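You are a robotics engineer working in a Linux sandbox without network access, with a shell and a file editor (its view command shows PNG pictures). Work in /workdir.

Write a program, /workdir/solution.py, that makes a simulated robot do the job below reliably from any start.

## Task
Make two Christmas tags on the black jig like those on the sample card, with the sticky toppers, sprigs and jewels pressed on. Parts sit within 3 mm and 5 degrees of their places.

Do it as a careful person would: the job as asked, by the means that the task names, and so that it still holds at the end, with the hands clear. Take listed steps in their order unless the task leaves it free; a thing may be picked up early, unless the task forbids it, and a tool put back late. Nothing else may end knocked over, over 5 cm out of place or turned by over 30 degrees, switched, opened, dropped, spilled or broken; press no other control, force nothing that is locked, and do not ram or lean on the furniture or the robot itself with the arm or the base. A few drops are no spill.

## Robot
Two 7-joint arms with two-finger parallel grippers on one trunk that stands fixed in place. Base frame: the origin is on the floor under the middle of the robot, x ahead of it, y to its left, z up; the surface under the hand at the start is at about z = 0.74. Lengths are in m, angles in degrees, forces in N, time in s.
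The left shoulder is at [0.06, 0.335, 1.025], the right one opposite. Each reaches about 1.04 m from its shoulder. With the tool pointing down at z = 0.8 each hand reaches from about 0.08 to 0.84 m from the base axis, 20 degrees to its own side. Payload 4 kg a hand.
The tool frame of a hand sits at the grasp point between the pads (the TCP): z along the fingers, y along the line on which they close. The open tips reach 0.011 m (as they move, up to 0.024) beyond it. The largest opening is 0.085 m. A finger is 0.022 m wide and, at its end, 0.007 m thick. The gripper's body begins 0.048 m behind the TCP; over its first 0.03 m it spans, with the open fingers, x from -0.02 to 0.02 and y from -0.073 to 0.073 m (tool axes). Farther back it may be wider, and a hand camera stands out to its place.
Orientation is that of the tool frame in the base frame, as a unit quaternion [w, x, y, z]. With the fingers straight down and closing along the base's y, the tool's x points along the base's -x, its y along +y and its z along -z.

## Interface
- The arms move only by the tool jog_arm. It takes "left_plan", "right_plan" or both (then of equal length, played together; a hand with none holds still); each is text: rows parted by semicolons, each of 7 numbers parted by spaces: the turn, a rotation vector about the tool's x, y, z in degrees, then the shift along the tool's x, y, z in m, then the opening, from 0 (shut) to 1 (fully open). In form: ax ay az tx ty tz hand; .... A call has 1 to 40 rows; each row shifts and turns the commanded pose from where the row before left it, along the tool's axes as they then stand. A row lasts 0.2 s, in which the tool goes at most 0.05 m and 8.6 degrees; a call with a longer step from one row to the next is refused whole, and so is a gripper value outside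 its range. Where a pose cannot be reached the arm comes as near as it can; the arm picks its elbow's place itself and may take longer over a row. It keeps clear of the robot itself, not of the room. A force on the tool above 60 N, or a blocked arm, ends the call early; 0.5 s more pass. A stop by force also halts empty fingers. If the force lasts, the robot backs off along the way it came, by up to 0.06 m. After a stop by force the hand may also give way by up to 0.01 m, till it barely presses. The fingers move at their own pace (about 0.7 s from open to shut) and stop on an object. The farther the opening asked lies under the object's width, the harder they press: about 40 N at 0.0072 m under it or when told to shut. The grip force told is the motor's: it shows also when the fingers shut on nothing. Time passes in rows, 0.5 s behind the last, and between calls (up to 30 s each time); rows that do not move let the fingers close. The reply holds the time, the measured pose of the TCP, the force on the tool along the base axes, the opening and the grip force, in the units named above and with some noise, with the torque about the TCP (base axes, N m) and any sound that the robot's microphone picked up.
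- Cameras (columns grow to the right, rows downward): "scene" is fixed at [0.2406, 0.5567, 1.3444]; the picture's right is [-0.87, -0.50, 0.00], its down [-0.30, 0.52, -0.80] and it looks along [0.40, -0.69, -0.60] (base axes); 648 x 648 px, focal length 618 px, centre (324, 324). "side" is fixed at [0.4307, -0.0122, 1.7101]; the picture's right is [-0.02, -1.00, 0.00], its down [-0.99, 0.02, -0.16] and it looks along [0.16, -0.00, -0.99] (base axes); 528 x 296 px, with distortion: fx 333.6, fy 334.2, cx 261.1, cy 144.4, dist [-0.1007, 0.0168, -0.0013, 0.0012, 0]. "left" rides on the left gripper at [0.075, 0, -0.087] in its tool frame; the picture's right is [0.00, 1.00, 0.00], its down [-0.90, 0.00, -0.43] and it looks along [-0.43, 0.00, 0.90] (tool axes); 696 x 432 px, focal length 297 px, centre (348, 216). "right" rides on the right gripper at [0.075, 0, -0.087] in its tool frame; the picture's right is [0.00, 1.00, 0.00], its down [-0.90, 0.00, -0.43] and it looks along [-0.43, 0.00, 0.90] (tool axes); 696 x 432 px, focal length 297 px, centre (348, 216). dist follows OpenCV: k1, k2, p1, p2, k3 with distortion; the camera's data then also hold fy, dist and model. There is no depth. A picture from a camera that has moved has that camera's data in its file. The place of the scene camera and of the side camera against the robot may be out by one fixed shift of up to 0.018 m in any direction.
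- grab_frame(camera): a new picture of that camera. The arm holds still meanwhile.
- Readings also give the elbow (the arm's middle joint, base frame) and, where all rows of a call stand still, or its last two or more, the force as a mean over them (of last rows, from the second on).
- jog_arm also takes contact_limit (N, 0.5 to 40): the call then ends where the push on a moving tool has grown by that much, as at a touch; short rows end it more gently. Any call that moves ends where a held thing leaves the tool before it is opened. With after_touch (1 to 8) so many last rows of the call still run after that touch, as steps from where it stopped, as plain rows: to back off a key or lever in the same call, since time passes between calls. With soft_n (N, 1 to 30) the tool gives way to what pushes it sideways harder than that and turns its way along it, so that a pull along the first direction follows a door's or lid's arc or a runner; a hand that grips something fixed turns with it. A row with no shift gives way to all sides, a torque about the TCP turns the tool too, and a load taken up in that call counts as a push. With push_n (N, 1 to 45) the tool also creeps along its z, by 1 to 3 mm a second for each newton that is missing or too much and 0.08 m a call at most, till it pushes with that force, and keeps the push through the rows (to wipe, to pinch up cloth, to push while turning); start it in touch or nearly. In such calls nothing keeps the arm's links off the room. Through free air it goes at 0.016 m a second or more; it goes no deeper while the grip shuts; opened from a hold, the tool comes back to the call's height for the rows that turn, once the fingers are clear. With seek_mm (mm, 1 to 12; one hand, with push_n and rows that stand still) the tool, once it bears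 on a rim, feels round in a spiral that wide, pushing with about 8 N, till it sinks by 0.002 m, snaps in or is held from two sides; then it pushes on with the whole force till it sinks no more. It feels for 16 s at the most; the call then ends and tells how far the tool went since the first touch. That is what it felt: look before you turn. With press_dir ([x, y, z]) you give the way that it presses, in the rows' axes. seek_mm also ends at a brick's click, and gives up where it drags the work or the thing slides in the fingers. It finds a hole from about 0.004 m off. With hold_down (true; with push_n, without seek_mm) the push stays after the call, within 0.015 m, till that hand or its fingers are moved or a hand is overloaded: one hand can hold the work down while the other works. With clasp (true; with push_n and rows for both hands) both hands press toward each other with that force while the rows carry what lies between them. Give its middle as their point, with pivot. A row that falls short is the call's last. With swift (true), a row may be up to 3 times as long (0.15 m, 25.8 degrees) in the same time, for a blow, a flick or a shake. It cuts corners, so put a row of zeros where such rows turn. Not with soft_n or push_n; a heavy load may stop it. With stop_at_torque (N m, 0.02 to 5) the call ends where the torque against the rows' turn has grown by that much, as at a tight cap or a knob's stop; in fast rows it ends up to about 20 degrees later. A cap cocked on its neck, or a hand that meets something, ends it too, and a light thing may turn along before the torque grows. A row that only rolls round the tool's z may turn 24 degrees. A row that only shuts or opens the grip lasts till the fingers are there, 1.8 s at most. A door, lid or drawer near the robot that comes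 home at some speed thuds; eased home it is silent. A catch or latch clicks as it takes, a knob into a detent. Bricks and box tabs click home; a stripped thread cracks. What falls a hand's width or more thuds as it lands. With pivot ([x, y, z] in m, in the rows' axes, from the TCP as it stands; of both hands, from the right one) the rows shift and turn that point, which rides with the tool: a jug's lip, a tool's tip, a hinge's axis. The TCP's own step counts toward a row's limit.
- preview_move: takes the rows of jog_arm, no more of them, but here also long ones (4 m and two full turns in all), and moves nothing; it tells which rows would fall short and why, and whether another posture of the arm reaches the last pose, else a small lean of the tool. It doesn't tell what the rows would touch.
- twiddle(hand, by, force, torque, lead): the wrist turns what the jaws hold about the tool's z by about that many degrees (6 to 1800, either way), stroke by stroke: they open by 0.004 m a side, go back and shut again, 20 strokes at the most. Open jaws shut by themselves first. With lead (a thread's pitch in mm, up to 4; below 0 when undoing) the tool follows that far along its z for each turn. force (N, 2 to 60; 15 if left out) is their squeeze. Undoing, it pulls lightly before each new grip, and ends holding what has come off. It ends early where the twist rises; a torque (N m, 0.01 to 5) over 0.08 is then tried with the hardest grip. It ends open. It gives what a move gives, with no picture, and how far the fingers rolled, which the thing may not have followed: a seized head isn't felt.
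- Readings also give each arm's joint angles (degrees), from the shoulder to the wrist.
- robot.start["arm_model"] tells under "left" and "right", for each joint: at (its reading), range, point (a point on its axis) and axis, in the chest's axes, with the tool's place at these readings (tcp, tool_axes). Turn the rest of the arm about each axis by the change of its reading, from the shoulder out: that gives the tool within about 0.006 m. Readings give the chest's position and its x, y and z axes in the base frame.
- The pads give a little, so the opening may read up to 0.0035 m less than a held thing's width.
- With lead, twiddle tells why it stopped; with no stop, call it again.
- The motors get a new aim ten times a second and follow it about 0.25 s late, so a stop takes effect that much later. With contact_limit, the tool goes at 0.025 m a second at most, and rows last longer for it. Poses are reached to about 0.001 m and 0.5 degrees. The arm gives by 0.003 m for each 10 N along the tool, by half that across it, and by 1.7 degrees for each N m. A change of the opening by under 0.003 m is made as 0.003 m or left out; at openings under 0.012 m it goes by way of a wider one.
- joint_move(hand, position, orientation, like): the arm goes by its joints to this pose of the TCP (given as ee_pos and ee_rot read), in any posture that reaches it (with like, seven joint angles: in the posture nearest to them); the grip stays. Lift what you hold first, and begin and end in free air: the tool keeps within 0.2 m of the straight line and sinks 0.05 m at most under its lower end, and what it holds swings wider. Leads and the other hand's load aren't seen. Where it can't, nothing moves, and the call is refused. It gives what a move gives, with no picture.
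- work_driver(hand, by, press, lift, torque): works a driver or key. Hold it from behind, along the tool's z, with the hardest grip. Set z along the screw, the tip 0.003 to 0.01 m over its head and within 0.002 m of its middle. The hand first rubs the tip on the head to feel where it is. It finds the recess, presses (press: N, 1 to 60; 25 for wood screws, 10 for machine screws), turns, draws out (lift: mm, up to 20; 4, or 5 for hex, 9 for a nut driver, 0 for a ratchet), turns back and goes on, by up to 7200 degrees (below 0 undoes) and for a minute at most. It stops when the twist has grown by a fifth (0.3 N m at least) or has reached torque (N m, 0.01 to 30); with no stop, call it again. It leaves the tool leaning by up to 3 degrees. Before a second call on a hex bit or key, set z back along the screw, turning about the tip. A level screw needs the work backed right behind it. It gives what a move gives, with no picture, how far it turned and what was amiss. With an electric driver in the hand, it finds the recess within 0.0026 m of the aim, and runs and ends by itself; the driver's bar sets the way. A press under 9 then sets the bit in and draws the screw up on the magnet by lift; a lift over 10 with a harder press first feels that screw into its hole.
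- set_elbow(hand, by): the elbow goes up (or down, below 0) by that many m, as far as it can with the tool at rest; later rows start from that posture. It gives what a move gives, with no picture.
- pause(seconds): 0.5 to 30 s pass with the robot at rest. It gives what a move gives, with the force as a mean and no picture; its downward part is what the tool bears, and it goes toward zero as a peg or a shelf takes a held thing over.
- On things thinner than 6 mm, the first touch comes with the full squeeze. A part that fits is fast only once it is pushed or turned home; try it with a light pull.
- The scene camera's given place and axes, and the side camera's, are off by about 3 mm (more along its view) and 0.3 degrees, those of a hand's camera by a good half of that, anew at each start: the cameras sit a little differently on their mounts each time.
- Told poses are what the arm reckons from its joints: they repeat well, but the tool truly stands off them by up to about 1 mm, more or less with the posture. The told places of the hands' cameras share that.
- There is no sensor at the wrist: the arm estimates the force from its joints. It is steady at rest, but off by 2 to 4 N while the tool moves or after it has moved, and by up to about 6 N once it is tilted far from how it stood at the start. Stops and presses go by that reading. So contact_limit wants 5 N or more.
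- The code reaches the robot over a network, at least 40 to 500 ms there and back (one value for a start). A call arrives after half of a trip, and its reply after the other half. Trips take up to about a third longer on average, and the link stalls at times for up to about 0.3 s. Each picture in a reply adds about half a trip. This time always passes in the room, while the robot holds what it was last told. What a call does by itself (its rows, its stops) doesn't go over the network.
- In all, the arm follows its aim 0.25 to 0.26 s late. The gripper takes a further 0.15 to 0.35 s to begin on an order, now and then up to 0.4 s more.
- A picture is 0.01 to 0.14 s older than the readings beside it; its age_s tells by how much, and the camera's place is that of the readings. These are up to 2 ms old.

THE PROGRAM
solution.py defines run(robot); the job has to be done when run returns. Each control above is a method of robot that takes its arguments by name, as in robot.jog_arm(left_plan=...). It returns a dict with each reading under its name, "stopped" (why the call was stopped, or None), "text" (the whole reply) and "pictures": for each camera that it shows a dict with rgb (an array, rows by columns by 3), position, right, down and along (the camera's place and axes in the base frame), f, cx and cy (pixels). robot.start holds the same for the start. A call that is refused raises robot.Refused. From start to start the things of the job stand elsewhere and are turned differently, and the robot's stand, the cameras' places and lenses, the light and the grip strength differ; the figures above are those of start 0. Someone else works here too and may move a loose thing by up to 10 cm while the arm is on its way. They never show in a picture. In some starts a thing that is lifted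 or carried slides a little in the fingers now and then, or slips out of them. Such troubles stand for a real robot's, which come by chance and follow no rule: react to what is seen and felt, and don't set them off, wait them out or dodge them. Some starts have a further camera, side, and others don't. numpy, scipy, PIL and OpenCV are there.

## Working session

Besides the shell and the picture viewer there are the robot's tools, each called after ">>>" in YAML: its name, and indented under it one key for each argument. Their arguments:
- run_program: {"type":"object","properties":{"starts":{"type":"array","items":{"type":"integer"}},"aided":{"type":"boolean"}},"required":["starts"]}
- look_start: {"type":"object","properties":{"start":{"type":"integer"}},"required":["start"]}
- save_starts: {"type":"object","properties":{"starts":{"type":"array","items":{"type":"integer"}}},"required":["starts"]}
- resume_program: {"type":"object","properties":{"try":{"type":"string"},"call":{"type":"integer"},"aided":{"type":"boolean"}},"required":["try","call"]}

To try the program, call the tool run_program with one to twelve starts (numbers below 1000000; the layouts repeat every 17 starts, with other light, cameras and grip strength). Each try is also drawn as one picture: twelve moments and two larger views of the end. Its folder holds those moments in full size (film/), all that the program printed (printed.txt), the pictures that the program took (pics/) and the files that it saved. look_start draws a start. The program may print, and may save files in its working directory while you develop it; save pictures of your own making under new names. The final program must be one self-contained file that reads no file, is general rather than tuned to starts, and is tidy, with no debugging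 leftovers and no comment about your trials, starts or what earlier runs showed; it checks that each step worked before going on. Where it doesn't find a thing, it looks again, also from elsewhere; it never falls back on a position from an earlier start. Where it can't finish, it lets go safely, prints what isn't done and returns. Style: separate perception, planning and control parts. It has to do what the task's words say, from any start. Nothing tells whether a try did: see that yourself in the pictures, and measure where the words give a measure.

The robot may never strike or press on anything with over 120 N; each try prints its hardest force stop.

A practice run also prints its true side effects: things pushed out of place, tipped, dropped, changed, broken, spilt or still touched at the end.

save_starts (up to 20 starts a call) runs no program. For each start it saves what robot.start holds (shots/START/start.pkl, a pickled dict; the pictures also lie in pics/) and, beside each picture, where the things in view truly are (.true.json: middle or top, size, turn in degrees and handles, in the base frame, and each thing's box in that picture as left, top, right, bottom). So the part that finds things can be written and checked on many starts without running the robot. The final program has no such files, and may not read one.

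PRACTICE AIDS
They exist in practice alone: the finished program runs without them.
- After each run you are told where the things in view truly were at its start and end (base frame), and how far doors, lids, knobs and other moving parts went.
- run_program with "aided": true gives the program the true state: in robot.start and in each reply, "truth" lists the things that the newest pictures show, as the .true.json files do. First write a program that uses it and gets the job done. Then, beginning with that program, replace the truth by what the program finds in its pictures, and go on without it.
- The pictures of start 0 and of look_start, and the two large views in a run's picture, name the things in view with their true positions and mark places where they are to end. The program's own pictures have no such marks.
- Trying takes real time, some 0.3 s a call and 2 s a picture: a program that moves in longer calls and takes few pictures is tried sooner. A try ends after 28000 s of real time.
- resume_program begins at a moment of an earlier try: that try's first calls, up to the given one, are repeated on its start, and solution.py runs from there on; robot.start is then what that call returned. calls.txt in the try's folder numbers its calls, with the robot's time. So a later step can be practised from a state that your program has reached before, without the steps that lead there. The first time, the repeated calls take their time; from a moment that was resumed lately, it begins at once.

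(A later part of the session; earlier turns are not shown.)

```bash
cd /workdir && cat src/c_models.py
```

```text
# --------------------------------------------------------------------------------------
# Perception: how things look, and where they lie
# --------------------------------------------------------------------------------------

# Qualities of a match from which on it is trusted, or worth a closer look.
SURE, LIKELY = 0.55, 0.38


class Shape:
    """A flat thing. Subclasses say how well poses of it fit a picture."""
    symmetry = 1
    map_step = 0.7 * MM

    def __init__(self, name, drawing, height):
        self.name, self.drawing, self.height = name, drawing, height
        self.in_hand = self  # how it looks between the fingers
        self.outline = drawing.outline()
        self.radius = np.linalg.norm(self.outline, axis=1).max()
        inside = (np.argwhere(drawing.mask[::16, ::16]) * 16 - drawing.half) * drawing.STEP * MM
        self.cover = np.pad(np.vstack([self.outline, inside]), ((0, 0), (0, 1)))

    def score(self, view, poses, blur):
        """For each pose a measure to maximise; blur (m) widens its peak."""
        raise NotImplementedError

    def quality(self, view, pose):
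        """From 0 to 1: how surely the thing is seen at this pose."""
        raise NotImplementedError

    def features(self, rgb):
        return rgb

    def template(self, yaw):
        return self.drawing.render(self.map_step, yaw)

    def likeness(self, rgb, seen, yaws):
        """For each cell of a map, how like the thing it looks, and at which yaw."""
        image = self.features(rgb).astype(np.float32)
        image[~seen] = image[seen].mean(axis=0)
        maps = []
        for yaw in yaws:
            colours, mask = self.template(yaw)
            padded = cv2.copyMakeBorder(image, *[len(mask) // 2] * 4, cv2.BORDER_REPLICATE)
            match = cv2.matchTemplate(padded, self.features(colours).astype(np.float32),
                                      cv2.TM_CCOEFF_NORMED, mask=mask.astype(np.uint8))
            maps.append(np.where(np.abs(match) <= 1, match, 0))
        return np.max(maps, axis=0), np.asarray(yaws)[np.argmax(maps, axis=0)]


class Printed(Shape):
    """A thing known by the picture on its face."""

    def __init__(self, name, drawing, height, face):
        super().__init__(name, drawing, height)
        step = np.sqrt(drawing.mask.sum() / 1400) * drawing.STEP * MM
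        colours, mask = drawing.render(step)
        cells = np.argwhere(mask) - len(mask) // 2
        self.points = np.c_[cells * step, np.full(len(cells), face)]
        self.colours = colours[mask]

    def score(self, view, poses, blur=0):
        rgb, seen = view.read(spread(poses, self.points))
        weights = seen[..., None].astype(np.float32)
        found, wanted = ((c - weighted_mean(c, weights)[:, None]) * weights for c in (rgb, self.colours[None]))
        norm = np.sqrt((found ** 2).sum(axis=(1, 2)) * (wanted ** 2).sum(axis=(1, 2)))
        return (found * wanted).sum(axis=(1, 2)) / (norm + 1) * np.minimum(seen.mean(axis=1) / 0.45, 1)

    def quality(self, view, pose):
        rgb, seen = view.read(spread(pose, self.points))
        if not seen.any():
            return 0.0
        off_colour = np.linalg.norm(chroma(rgb[seen].mean(axis=0)) - chroma(self.colours[seen[0]].mean(axis=0)))
        return float(self.score(view, pose)[0] - 6 * max(off_colour - 0.08, 0))


class Edged(Shape):
    """A thing known by its edges: rows of x, y, z, the outward normal's x and y, and the
    depth of a wall under the edge that looks like the top."""
    least_seen = 0.3

    def __init__(self, name, drawing, height, edges):
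        super().__init__(name, drawing, height)
        self.edges = edges
        self.normals = np.pad(edges[:, 3:5], ((0, 0), (0, 1)))

    def edge(self, inner, outer):
        return contrast(inner, outer)

    def _strength(self, view, poses, width, shift=0.0):
        """Contrast across each edge, moved outward by shift, and whether it is in sight."""
        points = spread(poses, self.edges[:, :3])
        normals = spread(poses, self.edges[:, :3] + self.normals) - points
        faces_camera = ((view.origin - points) * normals).sum(axis=-1) > 0
        points[..., 2] -= faces_camera * self.edges[:, 5]
        return self._across(view, points + shift * normals, width * normals)

    def _across(self, view, points, steps):
        inner, inner_seen = view.read(points - steps)
        outer, outer_seen = view.read(points + steps)
        return self.edge(inner, outer), inner_seen & outer_seen

    def score(self, view, poses, blur):
        width = max(blur, np.linalg.norm(view.origin - np.atleast_2d(poses)[0, :3]) / view.focal)
        strength, seen = self._strength(view, poses, width)
        return weighted_mean(strength, seen) * np.minimum(seen.mean(axis=1) / self.least_seen, 1)

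    def quality(self, view, pose):
        """The share of the edges that are stronger than what lies just beside them."""
        width = 1.2 * np.linalg.norm(view.origin - pose[:3]) / view.focal
        strength, seen = self._strength(view, pose, width)
        beside = np.maximum(*(self._strength(view, pose, width, side * 3 * width)[0] for side in (-1, 1)))
        sharp = (strength > beside) & (strength > 0.2)
        return float(weighted_mean(sharp, seen)[0] * min(seen.mean() / self.least_seen, 1))


class Tag(Edged):
    map_step = 1.5 * MM

    def features(self, rgb):
        return chroma(rgb)

    def edge(self, inner, outer):
        return colour_contrast(inner, outer)

    def template(self, yaw):
        """The tag within a neutral border."""
        colours, mask = super().template(yaw)
        colours[~mask] = 100
        return colours, ndimage.binary_dilation(mask, iterations=4)

    def quality(self, view, pose):
        colours, mask = self.drawing.render(4 * MM)
        cells = np.argwhere(mask) - len(mask) // 2
        rgb, seen = view.read(spread(pose, np.c_[cells * 4 * MM, np.full(len(cells), self.height)]))
        alike = np.linalg.norm(chroma(rgb) - chroma(colours[mask]), axis=-1) < 0.17
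        return super().quality(view, pose) * min(weighted_mean(alike, seen)[0] / 0.5, 1)


class Jewel(Edged):
    """A round faceted stone, known by its colour and by the rim of its crown."""
    symmetry = 10
    least_seen = 0.45
    map_step = 0.6 * MM
    RADIUS, WALL, HEIGHT = 6.0 * MM, 3.3 * MM, 6.5 * MM
    PROFILE = np.array([(RADIUS, 0), (RADIUS, WALL), (4.6 * MM, 5.3 * MM), (2.85 * MM, HEIGHT)])

    def __init__(self, name, colour, colour_range, mirrors):
        drawing = Drawing(8)
        drawing.stroke(colour, 2 * self.RADIUS / MM, [(0, 0)])
        super().__init__(name, drawing, self.HEIGHT, circle_edges((0, 0), self.RADIUS, self.WALL, 64))
        self.tint, self.colour_range = chroma(np.array(colour, float)), colour_range
        self.profile = self.PROFILE[1:] if mirrors else self.PROFILE  # a mirroring wall looks like the ground

    def _has_colour(self, rgb):
        """From 0 to 1."""
        return 1 / (1 + (np.linalg.norm(chroma(rgb) - self.tint, axis=-1) / self.colour_range) ** 4)

    def edge(self, inner, outer):
        """Facets differ in brightness alone, so edges within the stone's colour count for little."""
        return colour_contrast(inner, outer) * self._has_colour(inner) * (1 - 0.5 * self._has_colour(outer))

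    def _strength(self, view, poses, width, shift=0.0):
        """Like Edged's, along the outline that the stone has from this camera."""
        places, normals = np.atleast_2d(poses)[:, None, :3], self.normals
        ray = places[0, 0] - view.origin
        spans = self.profile[:, 0] - np.outer(normals @ ray / ray[2], self.profile[:, 1])
        radius, z = self.profile[np.argmax(spans, axis=1)].T
        return self._across(view, places + (radius[:, None] + shift) * normals + z[:, None] * UP, width * normals)

    def likeness(self, rgb, seen, yaws):
        ring = np.zeros(seen.shape, np.float32)
        reach = self.RADIUS / self.map_step

        def shifted(image, offset):
            return cv2.warpAffine(image, np.c_[np.eye(2), -offset[::-1]], seen.shape[::-1])

        for normal in self.edges[::4, 3:5]:
            ring += self.edge(shifted(rgb, normal * (reach - 3)), shifted(rgb, normal * (reach + 3))) / 16
        disc = self.drawing.render(self.map_step)[1].astype(np.float32)
        coloured = cv2.filter2D(self._has_colour(rgb) * seen, -1, disc / disc.sum())
        return 2 * ring * np.minimum(coloured / 0.6, 1), np.full(seen.shape, yaws[len(yaws) // 2])

    def quality(self, view, pose):
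        crown = np.vstack([circle_edges((0, 0), r * MM, 5 * MM, 8 * r)[:, :3] for r in (1, 2, 3, 4)])
        rgb, seen = view.read(spread(pose, crown))
        return super().quality(view, pose) * min(weighted_mean(self._has_colour(rgb), seen)[0] / 0.5, 1)


class HeldMirror(Jewel):
    """A mirroring stone between the black fingers: it is dark but for its flat top."""
    least_seen = 0.8

    def edge(self, inner, outer):
        return contrast(inner, outer) * (outer.sum(axis=-1) > inner.sum(axis=-1))

    def _strength(self, view, poses, width, shift=0.0):
        """Contrast across the far side of its outline and the near side of its top."""
        places, normals = np.atleast_2d(poses)[:, None, :3], self.normals
        ray = places[0, 0] - view.origin
        away = normals @ ray / np.hypot(ray[0], ray[1])
        rim, rim_seen = super()._strength(view, poses, width, shift)
        top, top_seen = self._across(view, places + (self.PROFILE[-1, 0] + shift) * normals + self.HEIGHT * UP,
                                     -width * normals)
        return np.where(away > 0.6, rim, top), np.where(away > 0.6, rim_seen, top_seen)

    def quality(self, view, pose):
        return Edged.quality(self, view, pose)


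def circle_edges(middle, radius, z, count):
    angles = np.arange(count) * 2 * np.pi / count
    normals = np.c_[np.cos(angles), np.sin(angles)]
    return np.c_[middle + radius * normals, np.full(count, z), normals, np.zeros(count)]


def polygon_edges(corners, z, wall):
    """Edge samples along a polygon (mm, anticlockwise), leaving out its rounded corners."""
    corners, rows = np.array(corners, float) * MM, []
    for start, end in zip(corners, np.roll(corners, -1, axis=0)):
        length = np.linalg.norm(end - start)
        along = (end - start) / length
        rows += [[*(start + s * along), z, along[1], -along[0], wall]
                 for s in np.linspace(2.5 * MM, length - 2.5 * MM, int(length / MM))]
    return np.array(rows)


def rectangle(y, half_x, half_y):
    return [(half_x, y - half_y), (half_x, y + half_y), (-half_x, y + half_y), (-half_x, y - half_y)]


TAG_CORNERS = [(53, -14), (53, 14), (37.5, 29), (-53, 29), (-53, -29), (37.5, -29)]
BURGUNDY = [(110, 28, 42)]
RAINBOW = [(175, 115, 162), (152, 110, 147), (122, 102, 127), (104, 117, 126), (105, 139, 129), (122, 153, 109),
           (163, 163, 95), (179, 146, 92), (182, 133, 107), (180, 117, 119), (195, 125, 134)]
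JOY_SCRIPT = [
    [(13.9, 12.6), (4.1, 12.1), (-10.0, 11.1), (-19.8, 13.6), (-23.0, 18.6), (-19.5, 21.6), (-13.6, 18.4),
     (-8.9, 12.6), (-1.6, 4.4)],
    [(-2.1, 3.7), (-1.4, 5.0), (13.5, 6.0), (14.8, 2.1), (6.7, 0.0), (-0.1, 0.5), (-2.3, 2.5)],
    [(1.6, -1.3), (4.9, -4.8)],
    [(19.6, -3.8), (16.2, -4.5), (7.7, -4.4), (4.4, -8.0), (7.8, -11.3)],
    [(23.2, -9.8), (17.2, -9.9), (3.4, -11.7), (-9.5, -9.7), (-12.8, -4.6), (-8.5, -1.9), (-1.4, -7.4),
     (1.3, -10.9), (13.2, -20.8), (20.4, -20.3), (22.2, -17.7)]]


def draw_tag(drawing, bands, x=0, y=0):
    """A tag whose colour runs through the bands from its foot to its hole."""
    blank = Drawing(drawing.half * drawing.STEP)
    blank.polygon((1, 1, 1), np.add(TAG_CORNERS, (x, y)))
    rows, columns = np.nonzero(blank.mask)
    along = (rows - drawing.half) * drawing.STEP - x
    for channel, values in enumerate(np.transpose(bands)):
        drawing.rgb[rows, columns, channel] = np.interp(along, np.linspace(-50, 50, len(bands)), values)


def make_tag(name, bands):
    drawing = Drawing(70)
    draw_tag(drawing, bands)
    hole = circle_edges((PAD_PINS[0, 0], 0), 2.85 * MM, 2 * MM, 16)
    return Tag(name, drawing, 2 * MM, np.vstack([polygon_edges(TAG_CORNERS, 2 * MM, 2 * MM), hole]))


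def make_topper(name, script, sheet, scale):
    drawing = Drawing(36)
    drawing.stroke(script, 3.4 * scale, [(17.7 * scale, 12.8 * scale)])
    for line in JOY_SCRIPT:
        drawing.stroke(script, 2.3 * scale, np.multiply(line, scale))
    drawing.backing(sheet, 1.6)
    return Printed(name, drawing, 5.4 * MM, 5.4 * MM)


def make_berry_sprig():
    drawing, green, red = Drawing(22), (40, 100, 60), (170, 25, 32)
    drawing.stroke(green, 1.2, [(0, 15.6), (0, -11.5)])
    for side in (-1, 1):
        drawing.stroke(green, 4.0, [(1.4 * side, 8.7), (4.2 * side, 4.6)])
        drawing.stroke(green, 3.9, [(1.3 * side, 1.6), (3.9 * side, -2.7)])
        drawing.stroke(red, 4.9, [(3.2 * side, -8.9)])
    drawing.stroke(red, 4.9, [(0, -13.9)])
    drawing.backing((200, 198, 188), 1.5)
    return Printed("berry sprig", drawing, 5.0 * MM, 4.6 * MM)


def make_fir_sprig():
    drawing, white = Drawing(22), (200, 198, 188)
    drawing.stroke(white, 1.25, [(0, 14.8), (0, -14.2)])
    for k, side in itertools.product(range(8), (-1, 1)):
        drawing.stroke(white, 1.25, [(0, 11.5 - 3.49 * k), ((6.2 - 0.6 * k) * side, 6.9 - 3.1 * k)])
    drawing.backing((25, 68, 40), 1.1)
    return Printed("fir sprig", drawing, 5.0 * MM, 5.0 * MM)


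def make_jig():
    drawing, plate, pads = Drawing(125), rectangle(0, 66, 89), [rectangle(y, 50, 25) for y in (-43, 43)]
    drawing.polygon((110, 120, 122), rectangle(0, 74, 97))
    drawing.polygon((48, 50, 54), plate)
    for pad in pads:
        drawing.polygon((125, 126, 134), pad)
    edges = [polygon_edges(plate, 8.2 * MM, 8.2 * MM)[::2]] + [polygon_edges(pad, PAD_TOP, 0) for pad in pads]
    jig = Edged("jig", drawing, PAD_TOP, np.vstack(edges))
    jig.map_step = 2 * MM
    return jig


def make_sample_card():
    drawing, card = Drawing(115), rectangle(0, 62, 80)
    drawing.polygon((110, 120, 122), rectangle(0, 70, 88))
    drawing.polygon((200, 198, 186), card)
    draw_tag(drawing, RAINBOW, 6, 43)
    draw_tag(drawing, BURGUNDY, 6, -43)
    shape = Edged("sample card", drawing, CARD_TOP, polygon_edges(card, CARD_TOP, 0))
    shape.map_step = 2 * MM
    return shape


JIG = make_jig()
SAMPLE_CARD = make_sample_card()
RAINBOW_TAG = make_tag("rainbow tag", RAINBOW)
BURGUNDY_TAG = make_tag("burgundy tag", BURGUNDY)
WHITE_TOPPER = make_topper("white topper", (220, 216, 205), (148, 142, 154), 1.0)
GOLD_TOPPER = make_topper("gold topper", (185, 155, 90), (110, 62, 72), 0.985)
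BERRY_SPRIG = make_berry_sprig()
FIR_SPRIG = make_fir_sprig()
SILVER_JEWEL = Jewel("silver jewel", (150, 150, 152), 0.06, mirrors=True)
SILVER_JEWEL.in_hand = HeldMirror("silver jewel", (150, 150, 152), 0.06, mirrors=True)
GOLD_JEWEL = Jewel("gold jewel", (180, 130, 24), 0.11, mirrors=False)


def refine(shape, views, pose, start=0.8 * MM, free_height=False):
    """Climb from pose to the best fit of the shape in all the views."""
    ray = pose[:3] - np.mean([view.origin for view in views], axis=0)
    moves = [[1, 0, 0, 0], [0, 1, 0, 0]]
    if shape.symmetry == 1:
        moves.append([0, 0, 0, 1 / shape.radius])
    if free_height:
        moves.append([*(2 * ray / ray[2]), 0])
    moves = np.array(list(itertools.product((0, -1, 1), repeat=len(moves)))) @ np.array(moves)
    step = start
    while step > 0.04 * MM:
        for _ in range(8):
            poses = pose + step * moves
            best = np.argmax(sum(shape.score(view, poses, step) for view in views))
            pose = poses[best]
            if best == 0:
                break
        step /= 2
    return pose


def track(shape, view, guess, reach=6 * MM, swing=np.radians(12)):
    """The best pose of the shape near a guess, and its quality."""
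    step = 1 * MM if shape.radius < 40 * MM else 1.5 * MM
    shifts = step * np.arange(-int(reach / step), int(reach / step) + 1)
    count = int(swing * shape.radius / step / 1.5) if shape.symmetry == 1 else 0
    turns = swing * np.arange(-count, count + 1) / max(count, 1)
    poses = guess + np.array(list(itertools.product(shifts, shifts, [0], turns)))
    scores = np.concatenate([shape.score(view, poses[i:i + 200], step) for i in range(0, len(poses), 200)])
    pose = refine(shape, [view], poses[np.argmax(scores)], step / 2)
    return pose, shape.quality(view, pose)


def search(shape, view, middle, radius, yaw_range=np.radians(24), count=3):
    """Poses of the shape at the height of middle and within radius of it, with their
    qualities, best first."""
    points, rgb, seen = view.from_above(middle, radius + shape.radius, middle[2] + 0.7 * shape.height, shape.map_step)
    if seen.mean() < 0.01:
        return []
    steps = int(np.ceil(yaw_range / np.radians(8)))
    likeness, yaws = shape.likeness(rgb, seen, middle[3] + yaw_range * np.arange(-steps, steps + 1) / max(steps, 1))
    likeness[~seen | (np.linalg.norm(points[..., :2] - middle[:2], axis=-1) > radius)] = 0
    peaks = np.argwhere((likeness == ndimage.maximum_filter(likeness, int(1.5 * shape.radius / shape.map_step)))
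                        & (likeness > 0.25))
    found = []
    for cell in sorted(map(tuple, peaks), key=lambda cell: -likeness[cell])[:count]:
        pose = refine(shape, [view], np.r_[points[cell][:2], middle[2], yaws[cell]], 2 * shape.map_step)
        found.append((pose, shape.quality(view, pose)))
    return sorted(found, key=lambda item: -item[1])


def along_sight(view, shape, pose, z):
    """The pose at height z in which the shape would be seen where it is seen at pose."""
    ray = pose[:3] + 0.7 * shape.height * UP - view.origin
    return pose + np.r_[ray * (z - pose[2]) / ray[2], 0]


def triangulate(shape, sightings):
    """The pose, height included, of a shape seen as (view, pose) from two or more places."""
    lift = 0.7 * shape.height * UP
    rays = [pose[:3] + lift - view.origin for view, pose in sightings]
    flatten = [np.eye(3) - np.outer(ray, ray) / (ray @ ray) for ray in rays]
    meeting = np.linalg.solve(sum(flatten), sum(m @ view.origin for m, (view, _) in zip(flatten, sightings)))
    start = np.r_[meeting - lift, sightings[-1][1][3]]
    return refine(shape, [view for view, _ in sightings], start, 0.4 * MM, free_height=True)


def agreed_poses(shape, views, middle, radius, count, allowed=lambda pose: True):
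    """The count allowed poses near middle that the views bear out best, or none."""
    poses = []
    for view in views:
        for pose, _ in search(shape, view, middle, radius, count=count + shape.symmetry):
            if allowed(pose) and all(apart(pose, other) > shape.radius / 2 for other in poses):
                poses.append(refine(shape, views, pose))
    ratings = [sorted(shape.quality(view, pose) for view in views)[-2] for pose in poses]
    best = [poses[k] for k in np.argsort(ratings)[::-1][:count] if ratings[k] > LIKELY]
    return best if len(best) == count else []


def footprints(things):
    """Points (n, 2) that cover things given as (shape, pose)."""
    return np.vstack([np.empty((0, 2))] + [spread(pose, shape.cover)[0, :, :2] for shape, pose in things])


def read_trimmings(tag, shapes, views, guess):
    """The pose of a finished tag and the poses of its trimmings, in the order of shapes; or None."""
    poses = agreed_poses(tag, views, guess, 0.02, 1)
    if not poses:
        return None
    base, found = poses[0], []

    def is_bare(pose):
        return (np.all(np.abs(relative(base, pose)[:2]) < tag.outline.max(axis=0) - 4 * MM)
                and np.all(np.linalg.norm(footprints(found) - pose[:2], axis=1) > 4 * MM))

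    for shape in dict.fromkeys(shapes):
        poses = agreed_poses(shape, views, base + [0, 0, tag.height, 0], 0.05, shapes.count(shape), is_bare)
        if not poses:
            return None
        found += [(shape, pose) for pose in poses]
    return base, [pose for _, pose in found]


def lies_on(card, pose):
    """Whether pose is over the sample card."""
    return bool(np.all(np.abs(relative(card, pose)[:2]) < SAMPLE_CARD.outline.max(axis=0) - 8 * MM))
```

```bash
cd /workdir && cat src/d_planning.py src/e_control.py
```

```text
# --------------------------------------------------------------------------------------
# Planning
# --------------------------------------------------------------------------------------

@dataclass(frozen=True)
class Part:
    """A kind of part and how it may be handled."""
    shape: Shape
    step: int       # the leaflet's step in which it is put on
    holds: tuple    # (yaw of the hand, middle of the contact along the pad, allowed shifts of the pad)
    wall: float     # height of the sides that the pads can bear on
    sink: float     # how far the fingertips go under its underside where there is room


def holds(*rows):
    """Holds in degrees and mm, each also with the hand turned half round."""
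    return tuple((np.radians(yaw + half), sign * middle * MM, tuple(MM * np.array(shifts)))
                 for yaw, middle, shifts in rows for half, sign in ((0, 1), (180, -1)))


TAG_HOLDS = holds((0, 0, (0, -12, 12, -24, 24)))
TOPPER_HOLDS = holds((0, 10, (0,)))
SPRIG_SHIFTS = (0, -2, 2, -4, 4, -6, 6)
JEWEL_HOLDS = holds(*((yaw, 0, SPRIG_SHIFTS) for yaw in range(-90, 90, 9)))

TAGS = [Part(RAINBOW_TAG, 2, TAG_HOLDS, 2 * MM, 3 * MM), Part(BURGUNDY_TAG, 2, TAG_HOLDS, 2 * MM, 3 * MM)]

# What goes on each tag, in an order that leaves room for the fingers.
TRIMMINGS = {
    RAINBOW_TAG: [Part(BERRY_SPRIG, 3, holds((90, -2, (0,)), (0, 0, SPRIG_SHIFTS)), 3.8 * MM, 0),
                  Part(FIR_SPRIG, 3, holds((0, 0, SPRIG_SHIFTS)), 3.8 * MM, 0),
                  Part(WHITE_TOPPER, 3, TOPPER_HOLDS, 4.2 * MM, 0),
                  Part(SILVER_JEWEL, 4, JEWEL_HOLDS, Jewel.WALL, 0)],
    BURGUNDY_TAG: [Part(GOLD_TOPPER, 3, TOPPER_HOLDS, 4.2 * MM, 0)] + 3 * [Part(GOLD_JEWEL, 4, JEWEL_HOLDS, Jewel.WALL, 0)],
}

TIP_CLEARANCE = 0.5 * MM
APPROACH_GAP = 3.5 * MM
RELEASE_GAP = 1.8 * MM
DODGE = 0.7 * MM
REACH_MARGIN = MM * np.array([4, 0, 20, 0])
PITCHES = np.radians([0, 4, -4, 8, -8, 11, -11, 14, -14, 17, -17])


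@dataclass
class Grip:
    """How a thing is held: the TCP's pose in the thing's frame, the hand's pitch, and the width held."""
    pose: np.ndarray
    pitch: float
    width: float


@dataclass
class Transfer:
    """A grip, the turn that a jewel is taken to have when gripped, and a small offset from
    the part's place that makes room for the fingers."""
    grip: Grip
    spin: float
    offset: np.ndarray


def tool_axes(yaw, pitch):
    """Fingers down; at yaw 0 they close along y and a pitch leans their tips forward."""
    cos, sin = np.cos(pitch), np.sin(pitch)
    return turn(yaw) @ np.array([[-cos, 0, sin], [0, 1, 0], [-sin, 0, -cos]])


def beyond_reach(side, pose, pitch):
    """The level vector by which pose lies beyond the reach of the left (1) or right (-1) arm."""
    wrist = pose[:3] - WRIST_TO_TCP * tool_axes(pose[3], pitch)[:, 2] - SHOULDER * [1, side, 1]
    out = np.hypot(wrist[0], wrist[1])
    return wrist * [1, 1, 0] * max(1 - np.sqrt(WRIST_REACH ** 2 - wrist[2] ** 2) / out, 0)


def least_pitch(side, pose):
    """The smallest pitch that brings the hand as near to pose as any does."""
    pitches = np.radians([0, 5, -5, 10, -10, 15, -15, 20, -20, 25, -25])
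    return min(pitches, key=lambda pitch: np.linalg.norm(beyond_reach(side, pose, pitch)) + 0.08 * abs(pitch))


def bearing(side, point):
    """The direction in which an arm stretches to reach point."""
    return np.arctan2(point[1] - side * SHOULDER[1], point[0] - SHOULDER[0])


def unwound(side, yaw):
    """The yaw on the one turn that this arm's wrist has: mostly to its own side."""
    return side * (wrap(side * yaw - np.radians(125)) + np.radians(125))


def easy_yaw(side, point):
    """A yaw that looks ahead and keeps the wrist off its stop."""
    return side * max(side * bearing(side, point) + np.radians(12), 0)


def awkwardness(side, tcp):
    """A cost for turning the hand far from ahead, or toward the wrist's stop."""
    past_stop = side * (bearing(side, tcp) - unwound(side, tcp[3]))
    return 0.5 * unwound(side, tcp[3]) ** 2 + 25 * max(past_stop, 0)


def make_grip(part, yaw, middle, shift, pitch, sink):
    """The grip on a part, or None where the pads would not get enough of it."""
    outline = part.shape.outline @ turn(yaw)[:2, :2]
    across = outline[np.abs(outline[:, 0] - middle - shift) < FINGER_HALF_WIDTH, 1]
    slope = np.sin(pitch)
    tip_height = -sink if sink else TIP_CLEARANCE + FINGER_HALF_WIDTH * abs(slope)
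    if tip_height - shift * slope > part.wall - 1.3 * MM:
        return None
    tip = np.array([middle + shift, (across.max() + across.min()) / 2, tip_height])
    tcp = tip - tip_reach(np.ptp(across)) * np.array([slope, 0, -np.cos(pitch)])
    return Grip(np.r_[turn(yaw) @ tcp, yaw], pitch, np.ptp(across))


def finger_room(tcp, grip, gap, obstacles):
    """How far each finger, opened by gap, stays from obstacles (n, 2); below 0 where it meets them."""
    local = (obstacles - tcp[:2]) @ turn(tcp[3])[:2, :2]
    along = np.abs(local[:, :1] - (tip_reach(grip.width) - 3 * MM) * np.sin(grip.pitch)) - FINGER_HALF_WIDTH
    half = (FINGER_THICKNESS + gap) / 2
    across = np.abs(local[:, 1:] * [1, -1] - grip.width / 2 - half) - half
    outside = np.hypot(np.maximum(along, 0), np.maximum(across, 0))
    return np.min(outside + np.minimum(np.maximum(along, across), 0), axis=0, initial=np.inf)


def crowding(tcp, grip, gap, obstacles):
    """A cost for fingers that come near obstacles."""
    return float(np.sum(np.maximum(3.5 - finger_room(tcp, grip, gap, obstacles) / MM, 0) ** 2))


def pin_footprints(pad):
    rims = np.vstack([circle_edges(pin[:2], pin[2], 0, 12)[:, :3] for pin in PAD_PINS])
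    return spread(pad, rims)[0, :, :2]


def reachable_grip(part, side, ends, hold, sink):
    """The most upright grip of this hold with which the arm reaches the part at all of ends."""
    for pitch in PITCHES:
        grip = make_grip(part, *hold, pitch, sink)
        if grip and not any(beyond_reach(side, compose(end, grip.pose) + REACH_MARGIN, pitch).any() for end in ends):
            return grip
    return None


def plan_transfers(part, side, source, target, near_source, near_target, raised):
    """Ways for an arm to take a part from source to target past obstacles, best first.
    raised tells that the part lies on its pedestal, with room under its edges."""
    near_source, near_target = (points[np.linalg.norm(points - pose[:2], axis=1) < 0.06]
                                for points, pose in ((near_source, source), (near_target, target)))
    plans = []
    for (yaw, middle, shifts), spin in itertools.product(part.holds, range(part.shape.symmetry)):
        spun = source + [0, 0, 0, 2 * np.pi * spin / part.shape.symmetry]
        for shift in shifts:
            grip = reachable_grip(part, side, (spun, target), (yaw, middle, shift), part.sink * raised)
            if grip is None:
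                continue
            taking = compose(spun, grip.pose)
            cost = (30 * abs(grip.pitch) + 0.5 * abs(shift) / MM + 2 * (spin != 0) + awkwardness(side, taking)
                    + crowding(taking, grip, APPROACH_GAP, near_source))
            for dodge in (0, -DODGE, DODGE):
                offset = np.r_[turn(yaw) @ [0, dodge, 0], 0]
                laying = compose(compose(target, offset), grip.pose)
                extra = 2 * (dodge != 0) + awkwardness(side, laying) + crowding(laying, grip, RELEASE_GAP, near_target)
                plans.append((cost + extra, Transfer(grip, spun[3] - source[3], offset)))
    return [plan for _, plan in sorted(plans, key=lambda item: item[0])]


# --------------------------------------------------------------------------------------
# Control
# --------------------------------------------------------------------------------------

class Arm:
    """One arm with its gripper and camera. side is 1 for the left and -1 for the right."""
    ROWS_PER_CALL = 40
    ROW_TURN = np.radians(8)
    CLEAR_HEIGHT = TABLE + 0.085
    TOUCH = 6.0

    def __init__(self, robot, side):
        self.robot, self.side = robot, side
        self.name = "left" if side > 0 else "right"
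        self.height_error = 0.0
        self.mount_error = np.zeros(3)
        self.reading = robot.start
        self.aim = self.tool
        self.opening = MAX_OPENING
        self.held_width = None

    @property
    def tool(self):
        """The measured place and axes of the TCP."""
        w, x, y, z = self.reading[self.name + "_ee_rot"]
        place = np.array(self.reading[self.name + "_ee_pos"]) - self.height_error * UP
        return place, Rotation.from_quat([x, y, z, w]).as_matrix()

    @staticmethod
    def _stance(tool):
        """Pose and pitch for a place and axes."""
        place, axes = tool
        return np.r_[place, np.arctan2(-axes[0, 1], axes[1, 1])], -np.arcsin(axes[2, 0])

    @property
    def pose(self):
        return self._stance(self.tool)[0]

    @property
    def pitch(self):
        return self._stance(self.aim)[1]

    @property
    def width(self):
        return self.reading[self.name + "_grip_width"]

    def _path(self, stops, step):
        """Places and axes, a row apart, from the aim through stops, each a pose and a pitch."""
        path, (pose, pitch) = [], self._stance(self.aim)
        here = np.r_[pose[:3], unwound(self.side, pose[3]), pitch]
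        for pose, pitch in stops:
            there = np.r_[pose[:3], unwound(self.side, pose[3]), pitch]
            count = max(np.linalg.norm(there[:3] - here[:3]) / step, np.linalg.norm(there[3:] - here[3:]) / self.ROW_TURN)
            for point in np.linspace(here, there, int(count) + 2)[1:]:
                path.append((point[:3] - beyond_reach(self.side, point[:4], point[4]), tool_axes(*point[3:])))
            here = there
        return path

    def _plan(self, path):
        rows = []
        for (start, axes), (end, end_axes) in zip([self.aim] + path, path):
            spin = Rotation.from_matrix(axes.T @ end_axes).as_rotvec(degrees=True)
            rows.append(" ".join(f"{value:.6f}" for value in (*spin, *(end - start) @ axes, self.opening / MAX_OPENING)))
        return {self.name + "_plan": ";".join(rows)}

    def _play(self, path, **options):
        """Run a path. Returns whether it ran to its end."""
        for first in range(0, len(path), self.ROWS_PER_CALL):
            piece = path[first:first + self.ROWS_PER_CALL]
            self.reading = self.robot.jog_arm(**self._plan(piece), **options)
            self.aim = piece[-1]
            if self.reading["stopped"] or np.linalg.norm(self.tool[0] - self.aim[0]) > 4 * MM:
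                self.aim = self.tool
                return False
        return True

    def move(self, *stops, step=0.03):
        """Go through stops in free air and come to rest."""
        path = self._path(stops, step)
        arrived = self._play(path + path[-1:])
        if self.held_width is not None and not self.holding():
            raise Trouble("it slipped from the fingers")
        if not arrived:
            raise Trouble(f"the {self.name} arm did not get there ({self.reading['stopped']})")

    def can_reach(self, stops):
        path = self._path(stops, 0.1)
        path = path[::-(len(path) // self.ROWS_PER_CALL + 1)][::-1]
        return "fall short" not in self.robot.preview_move(**self._plan(path))["text"]

    def route(self, pose, pitch, height=CLEAR_HEIGHT):
        """Stops that lead up to height, across, and down to pose."""
        here, own_pitch = self._stance(self.aim)
        stops = [(np.r_[here[:2], height, here[3]], own_pitch)] if here[2] < height - 1 * MM else []
        if pose[2] < height:
            stops.append((np.r_[pose[:2], height, pose[3]], pitch))
        return stops + [(pose, pitch)]

    def travel(self, pose, opening=None):
        """Take the empty hand to pose, as upright as its reach allows."""
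        self.rise_to(self.CLEAR_HEIGHT)
        self.opening = self.opening if opening is None else opening
        self.move(*self.route(pose, least_pitch(self.side, pose)))

    def rise_to(self, z, step=0.015):
        pose, pitch = self._stance(self.aim)
        if pose[2] < z - 1 * MM:
            self.move((np.r_[pose[:2], z, pose[3]], pitch), step=step)

    def settle(self, pose, tolerance=0.4 * MM):
        """Nudge the aim till the measured pose is at pose."""
        for _ in range(3):
            error = pose - self.pose
            if np.abs(error[:3]).max() < tolerance and abs(wrap(error[3])) < np.radians(0.6):
                return
            aim, pitch = self._stance(self.aim)
            self.move((aim + np.r_[error[:3], wrap(error[3])], pitch), step=0.004)

    def feel_down(self, z, step=1 * MM, force=TOUCH):
        """Lower the TCP toward z. Returns whether something stopped it."""
        aim, pitch = self._stance(self.aim)
        return not self._play(self._path([(aim + [0, 0, z - self.pose[2], 0], pitch)], step), contact_limit=force)

    def push(self, force, rows):
        """Bear down for some rows, then draw back. Returns the force and the TCP's height reached."""
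        self.reading = self.robot.jog_arm(**self._plan([self.aim] * rows), push_n=force)
        reached, z = self.reading[self.name + "_wrist_force"][2], self.pose[2]
        self.aim = (self.tool[0] - reached * ARM_GIVE * UP, self.aim[1])
        self._play(self._path([(self._stance(self.aim)[0] + [0, 0, 0.025, 0], self.pitch)], 0.008))
        self.aim = self.tool
        return reached, z

    def set_opening(self, opening):
        self.opening = float(np.clip(opening, 0, MAX_OPENING))
        self._play([self.aim])

    def grasp(self, width):
        """Close on a thing of this width. Returns whether such a thing is held."""
        self.set_opening(width - SQUEEZE)
        self.held_width = self.width
        return abs(self.width - width) < 3 * MM and self.holding()

    def holding(self):
        return self.width > self.opening + 1 * MM and self.reading[self.name + "_grip_force"] > 4

    def release(self, gap=RELEASE_GAP):
        if self.held_width is not None:
            opening, self.held_width = self.held_width + 2 * gap, None
            self.set_opening(opening)

    def look(self):
        picture = dict(self.robot.grab_frame(camera=self.name)["pictures"][self.name])
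        picture["position"] = np.array(picture["position"]) - self.height_error * UP
        return View(picture, self.tool, self.width, self.mount_error)

    def look_from(self, pose):
        self.travel(pose, MAX_OPENING)
        return self.look()

    def set_height(self, error):
        """Take in that the arm's heights read this much too high."""
        self.height_error += error
        self.aim = (self.aim[0] - error * UP, self.aim[1])

    @property
    def parking(self):
        return np.array([0.42, 0.38 * self.side, 1.0, np.radians(40) * self.side])

    def park(self):
        if apart(self.pose, self.parking) > 0.02:
            self.travel(self.parking)

    def unfold(self):
        """Go to the parking place in the elbow-out posture that unwound() counts on."""
        axes = tool_axes(self.parking[3], 0)
        x, y, z, w = Rotation.from_matrix(axes).as_quat()
        try:
            self.reading = self.robot.joint_move(hand=self.name, position=self.parking[:3].tolist(),
                                                 orientation=[w, x, y, z], like=ELBOW_OUT)
            self.aim = self.tool
        except self.robot.Refused:
            self.park()
```

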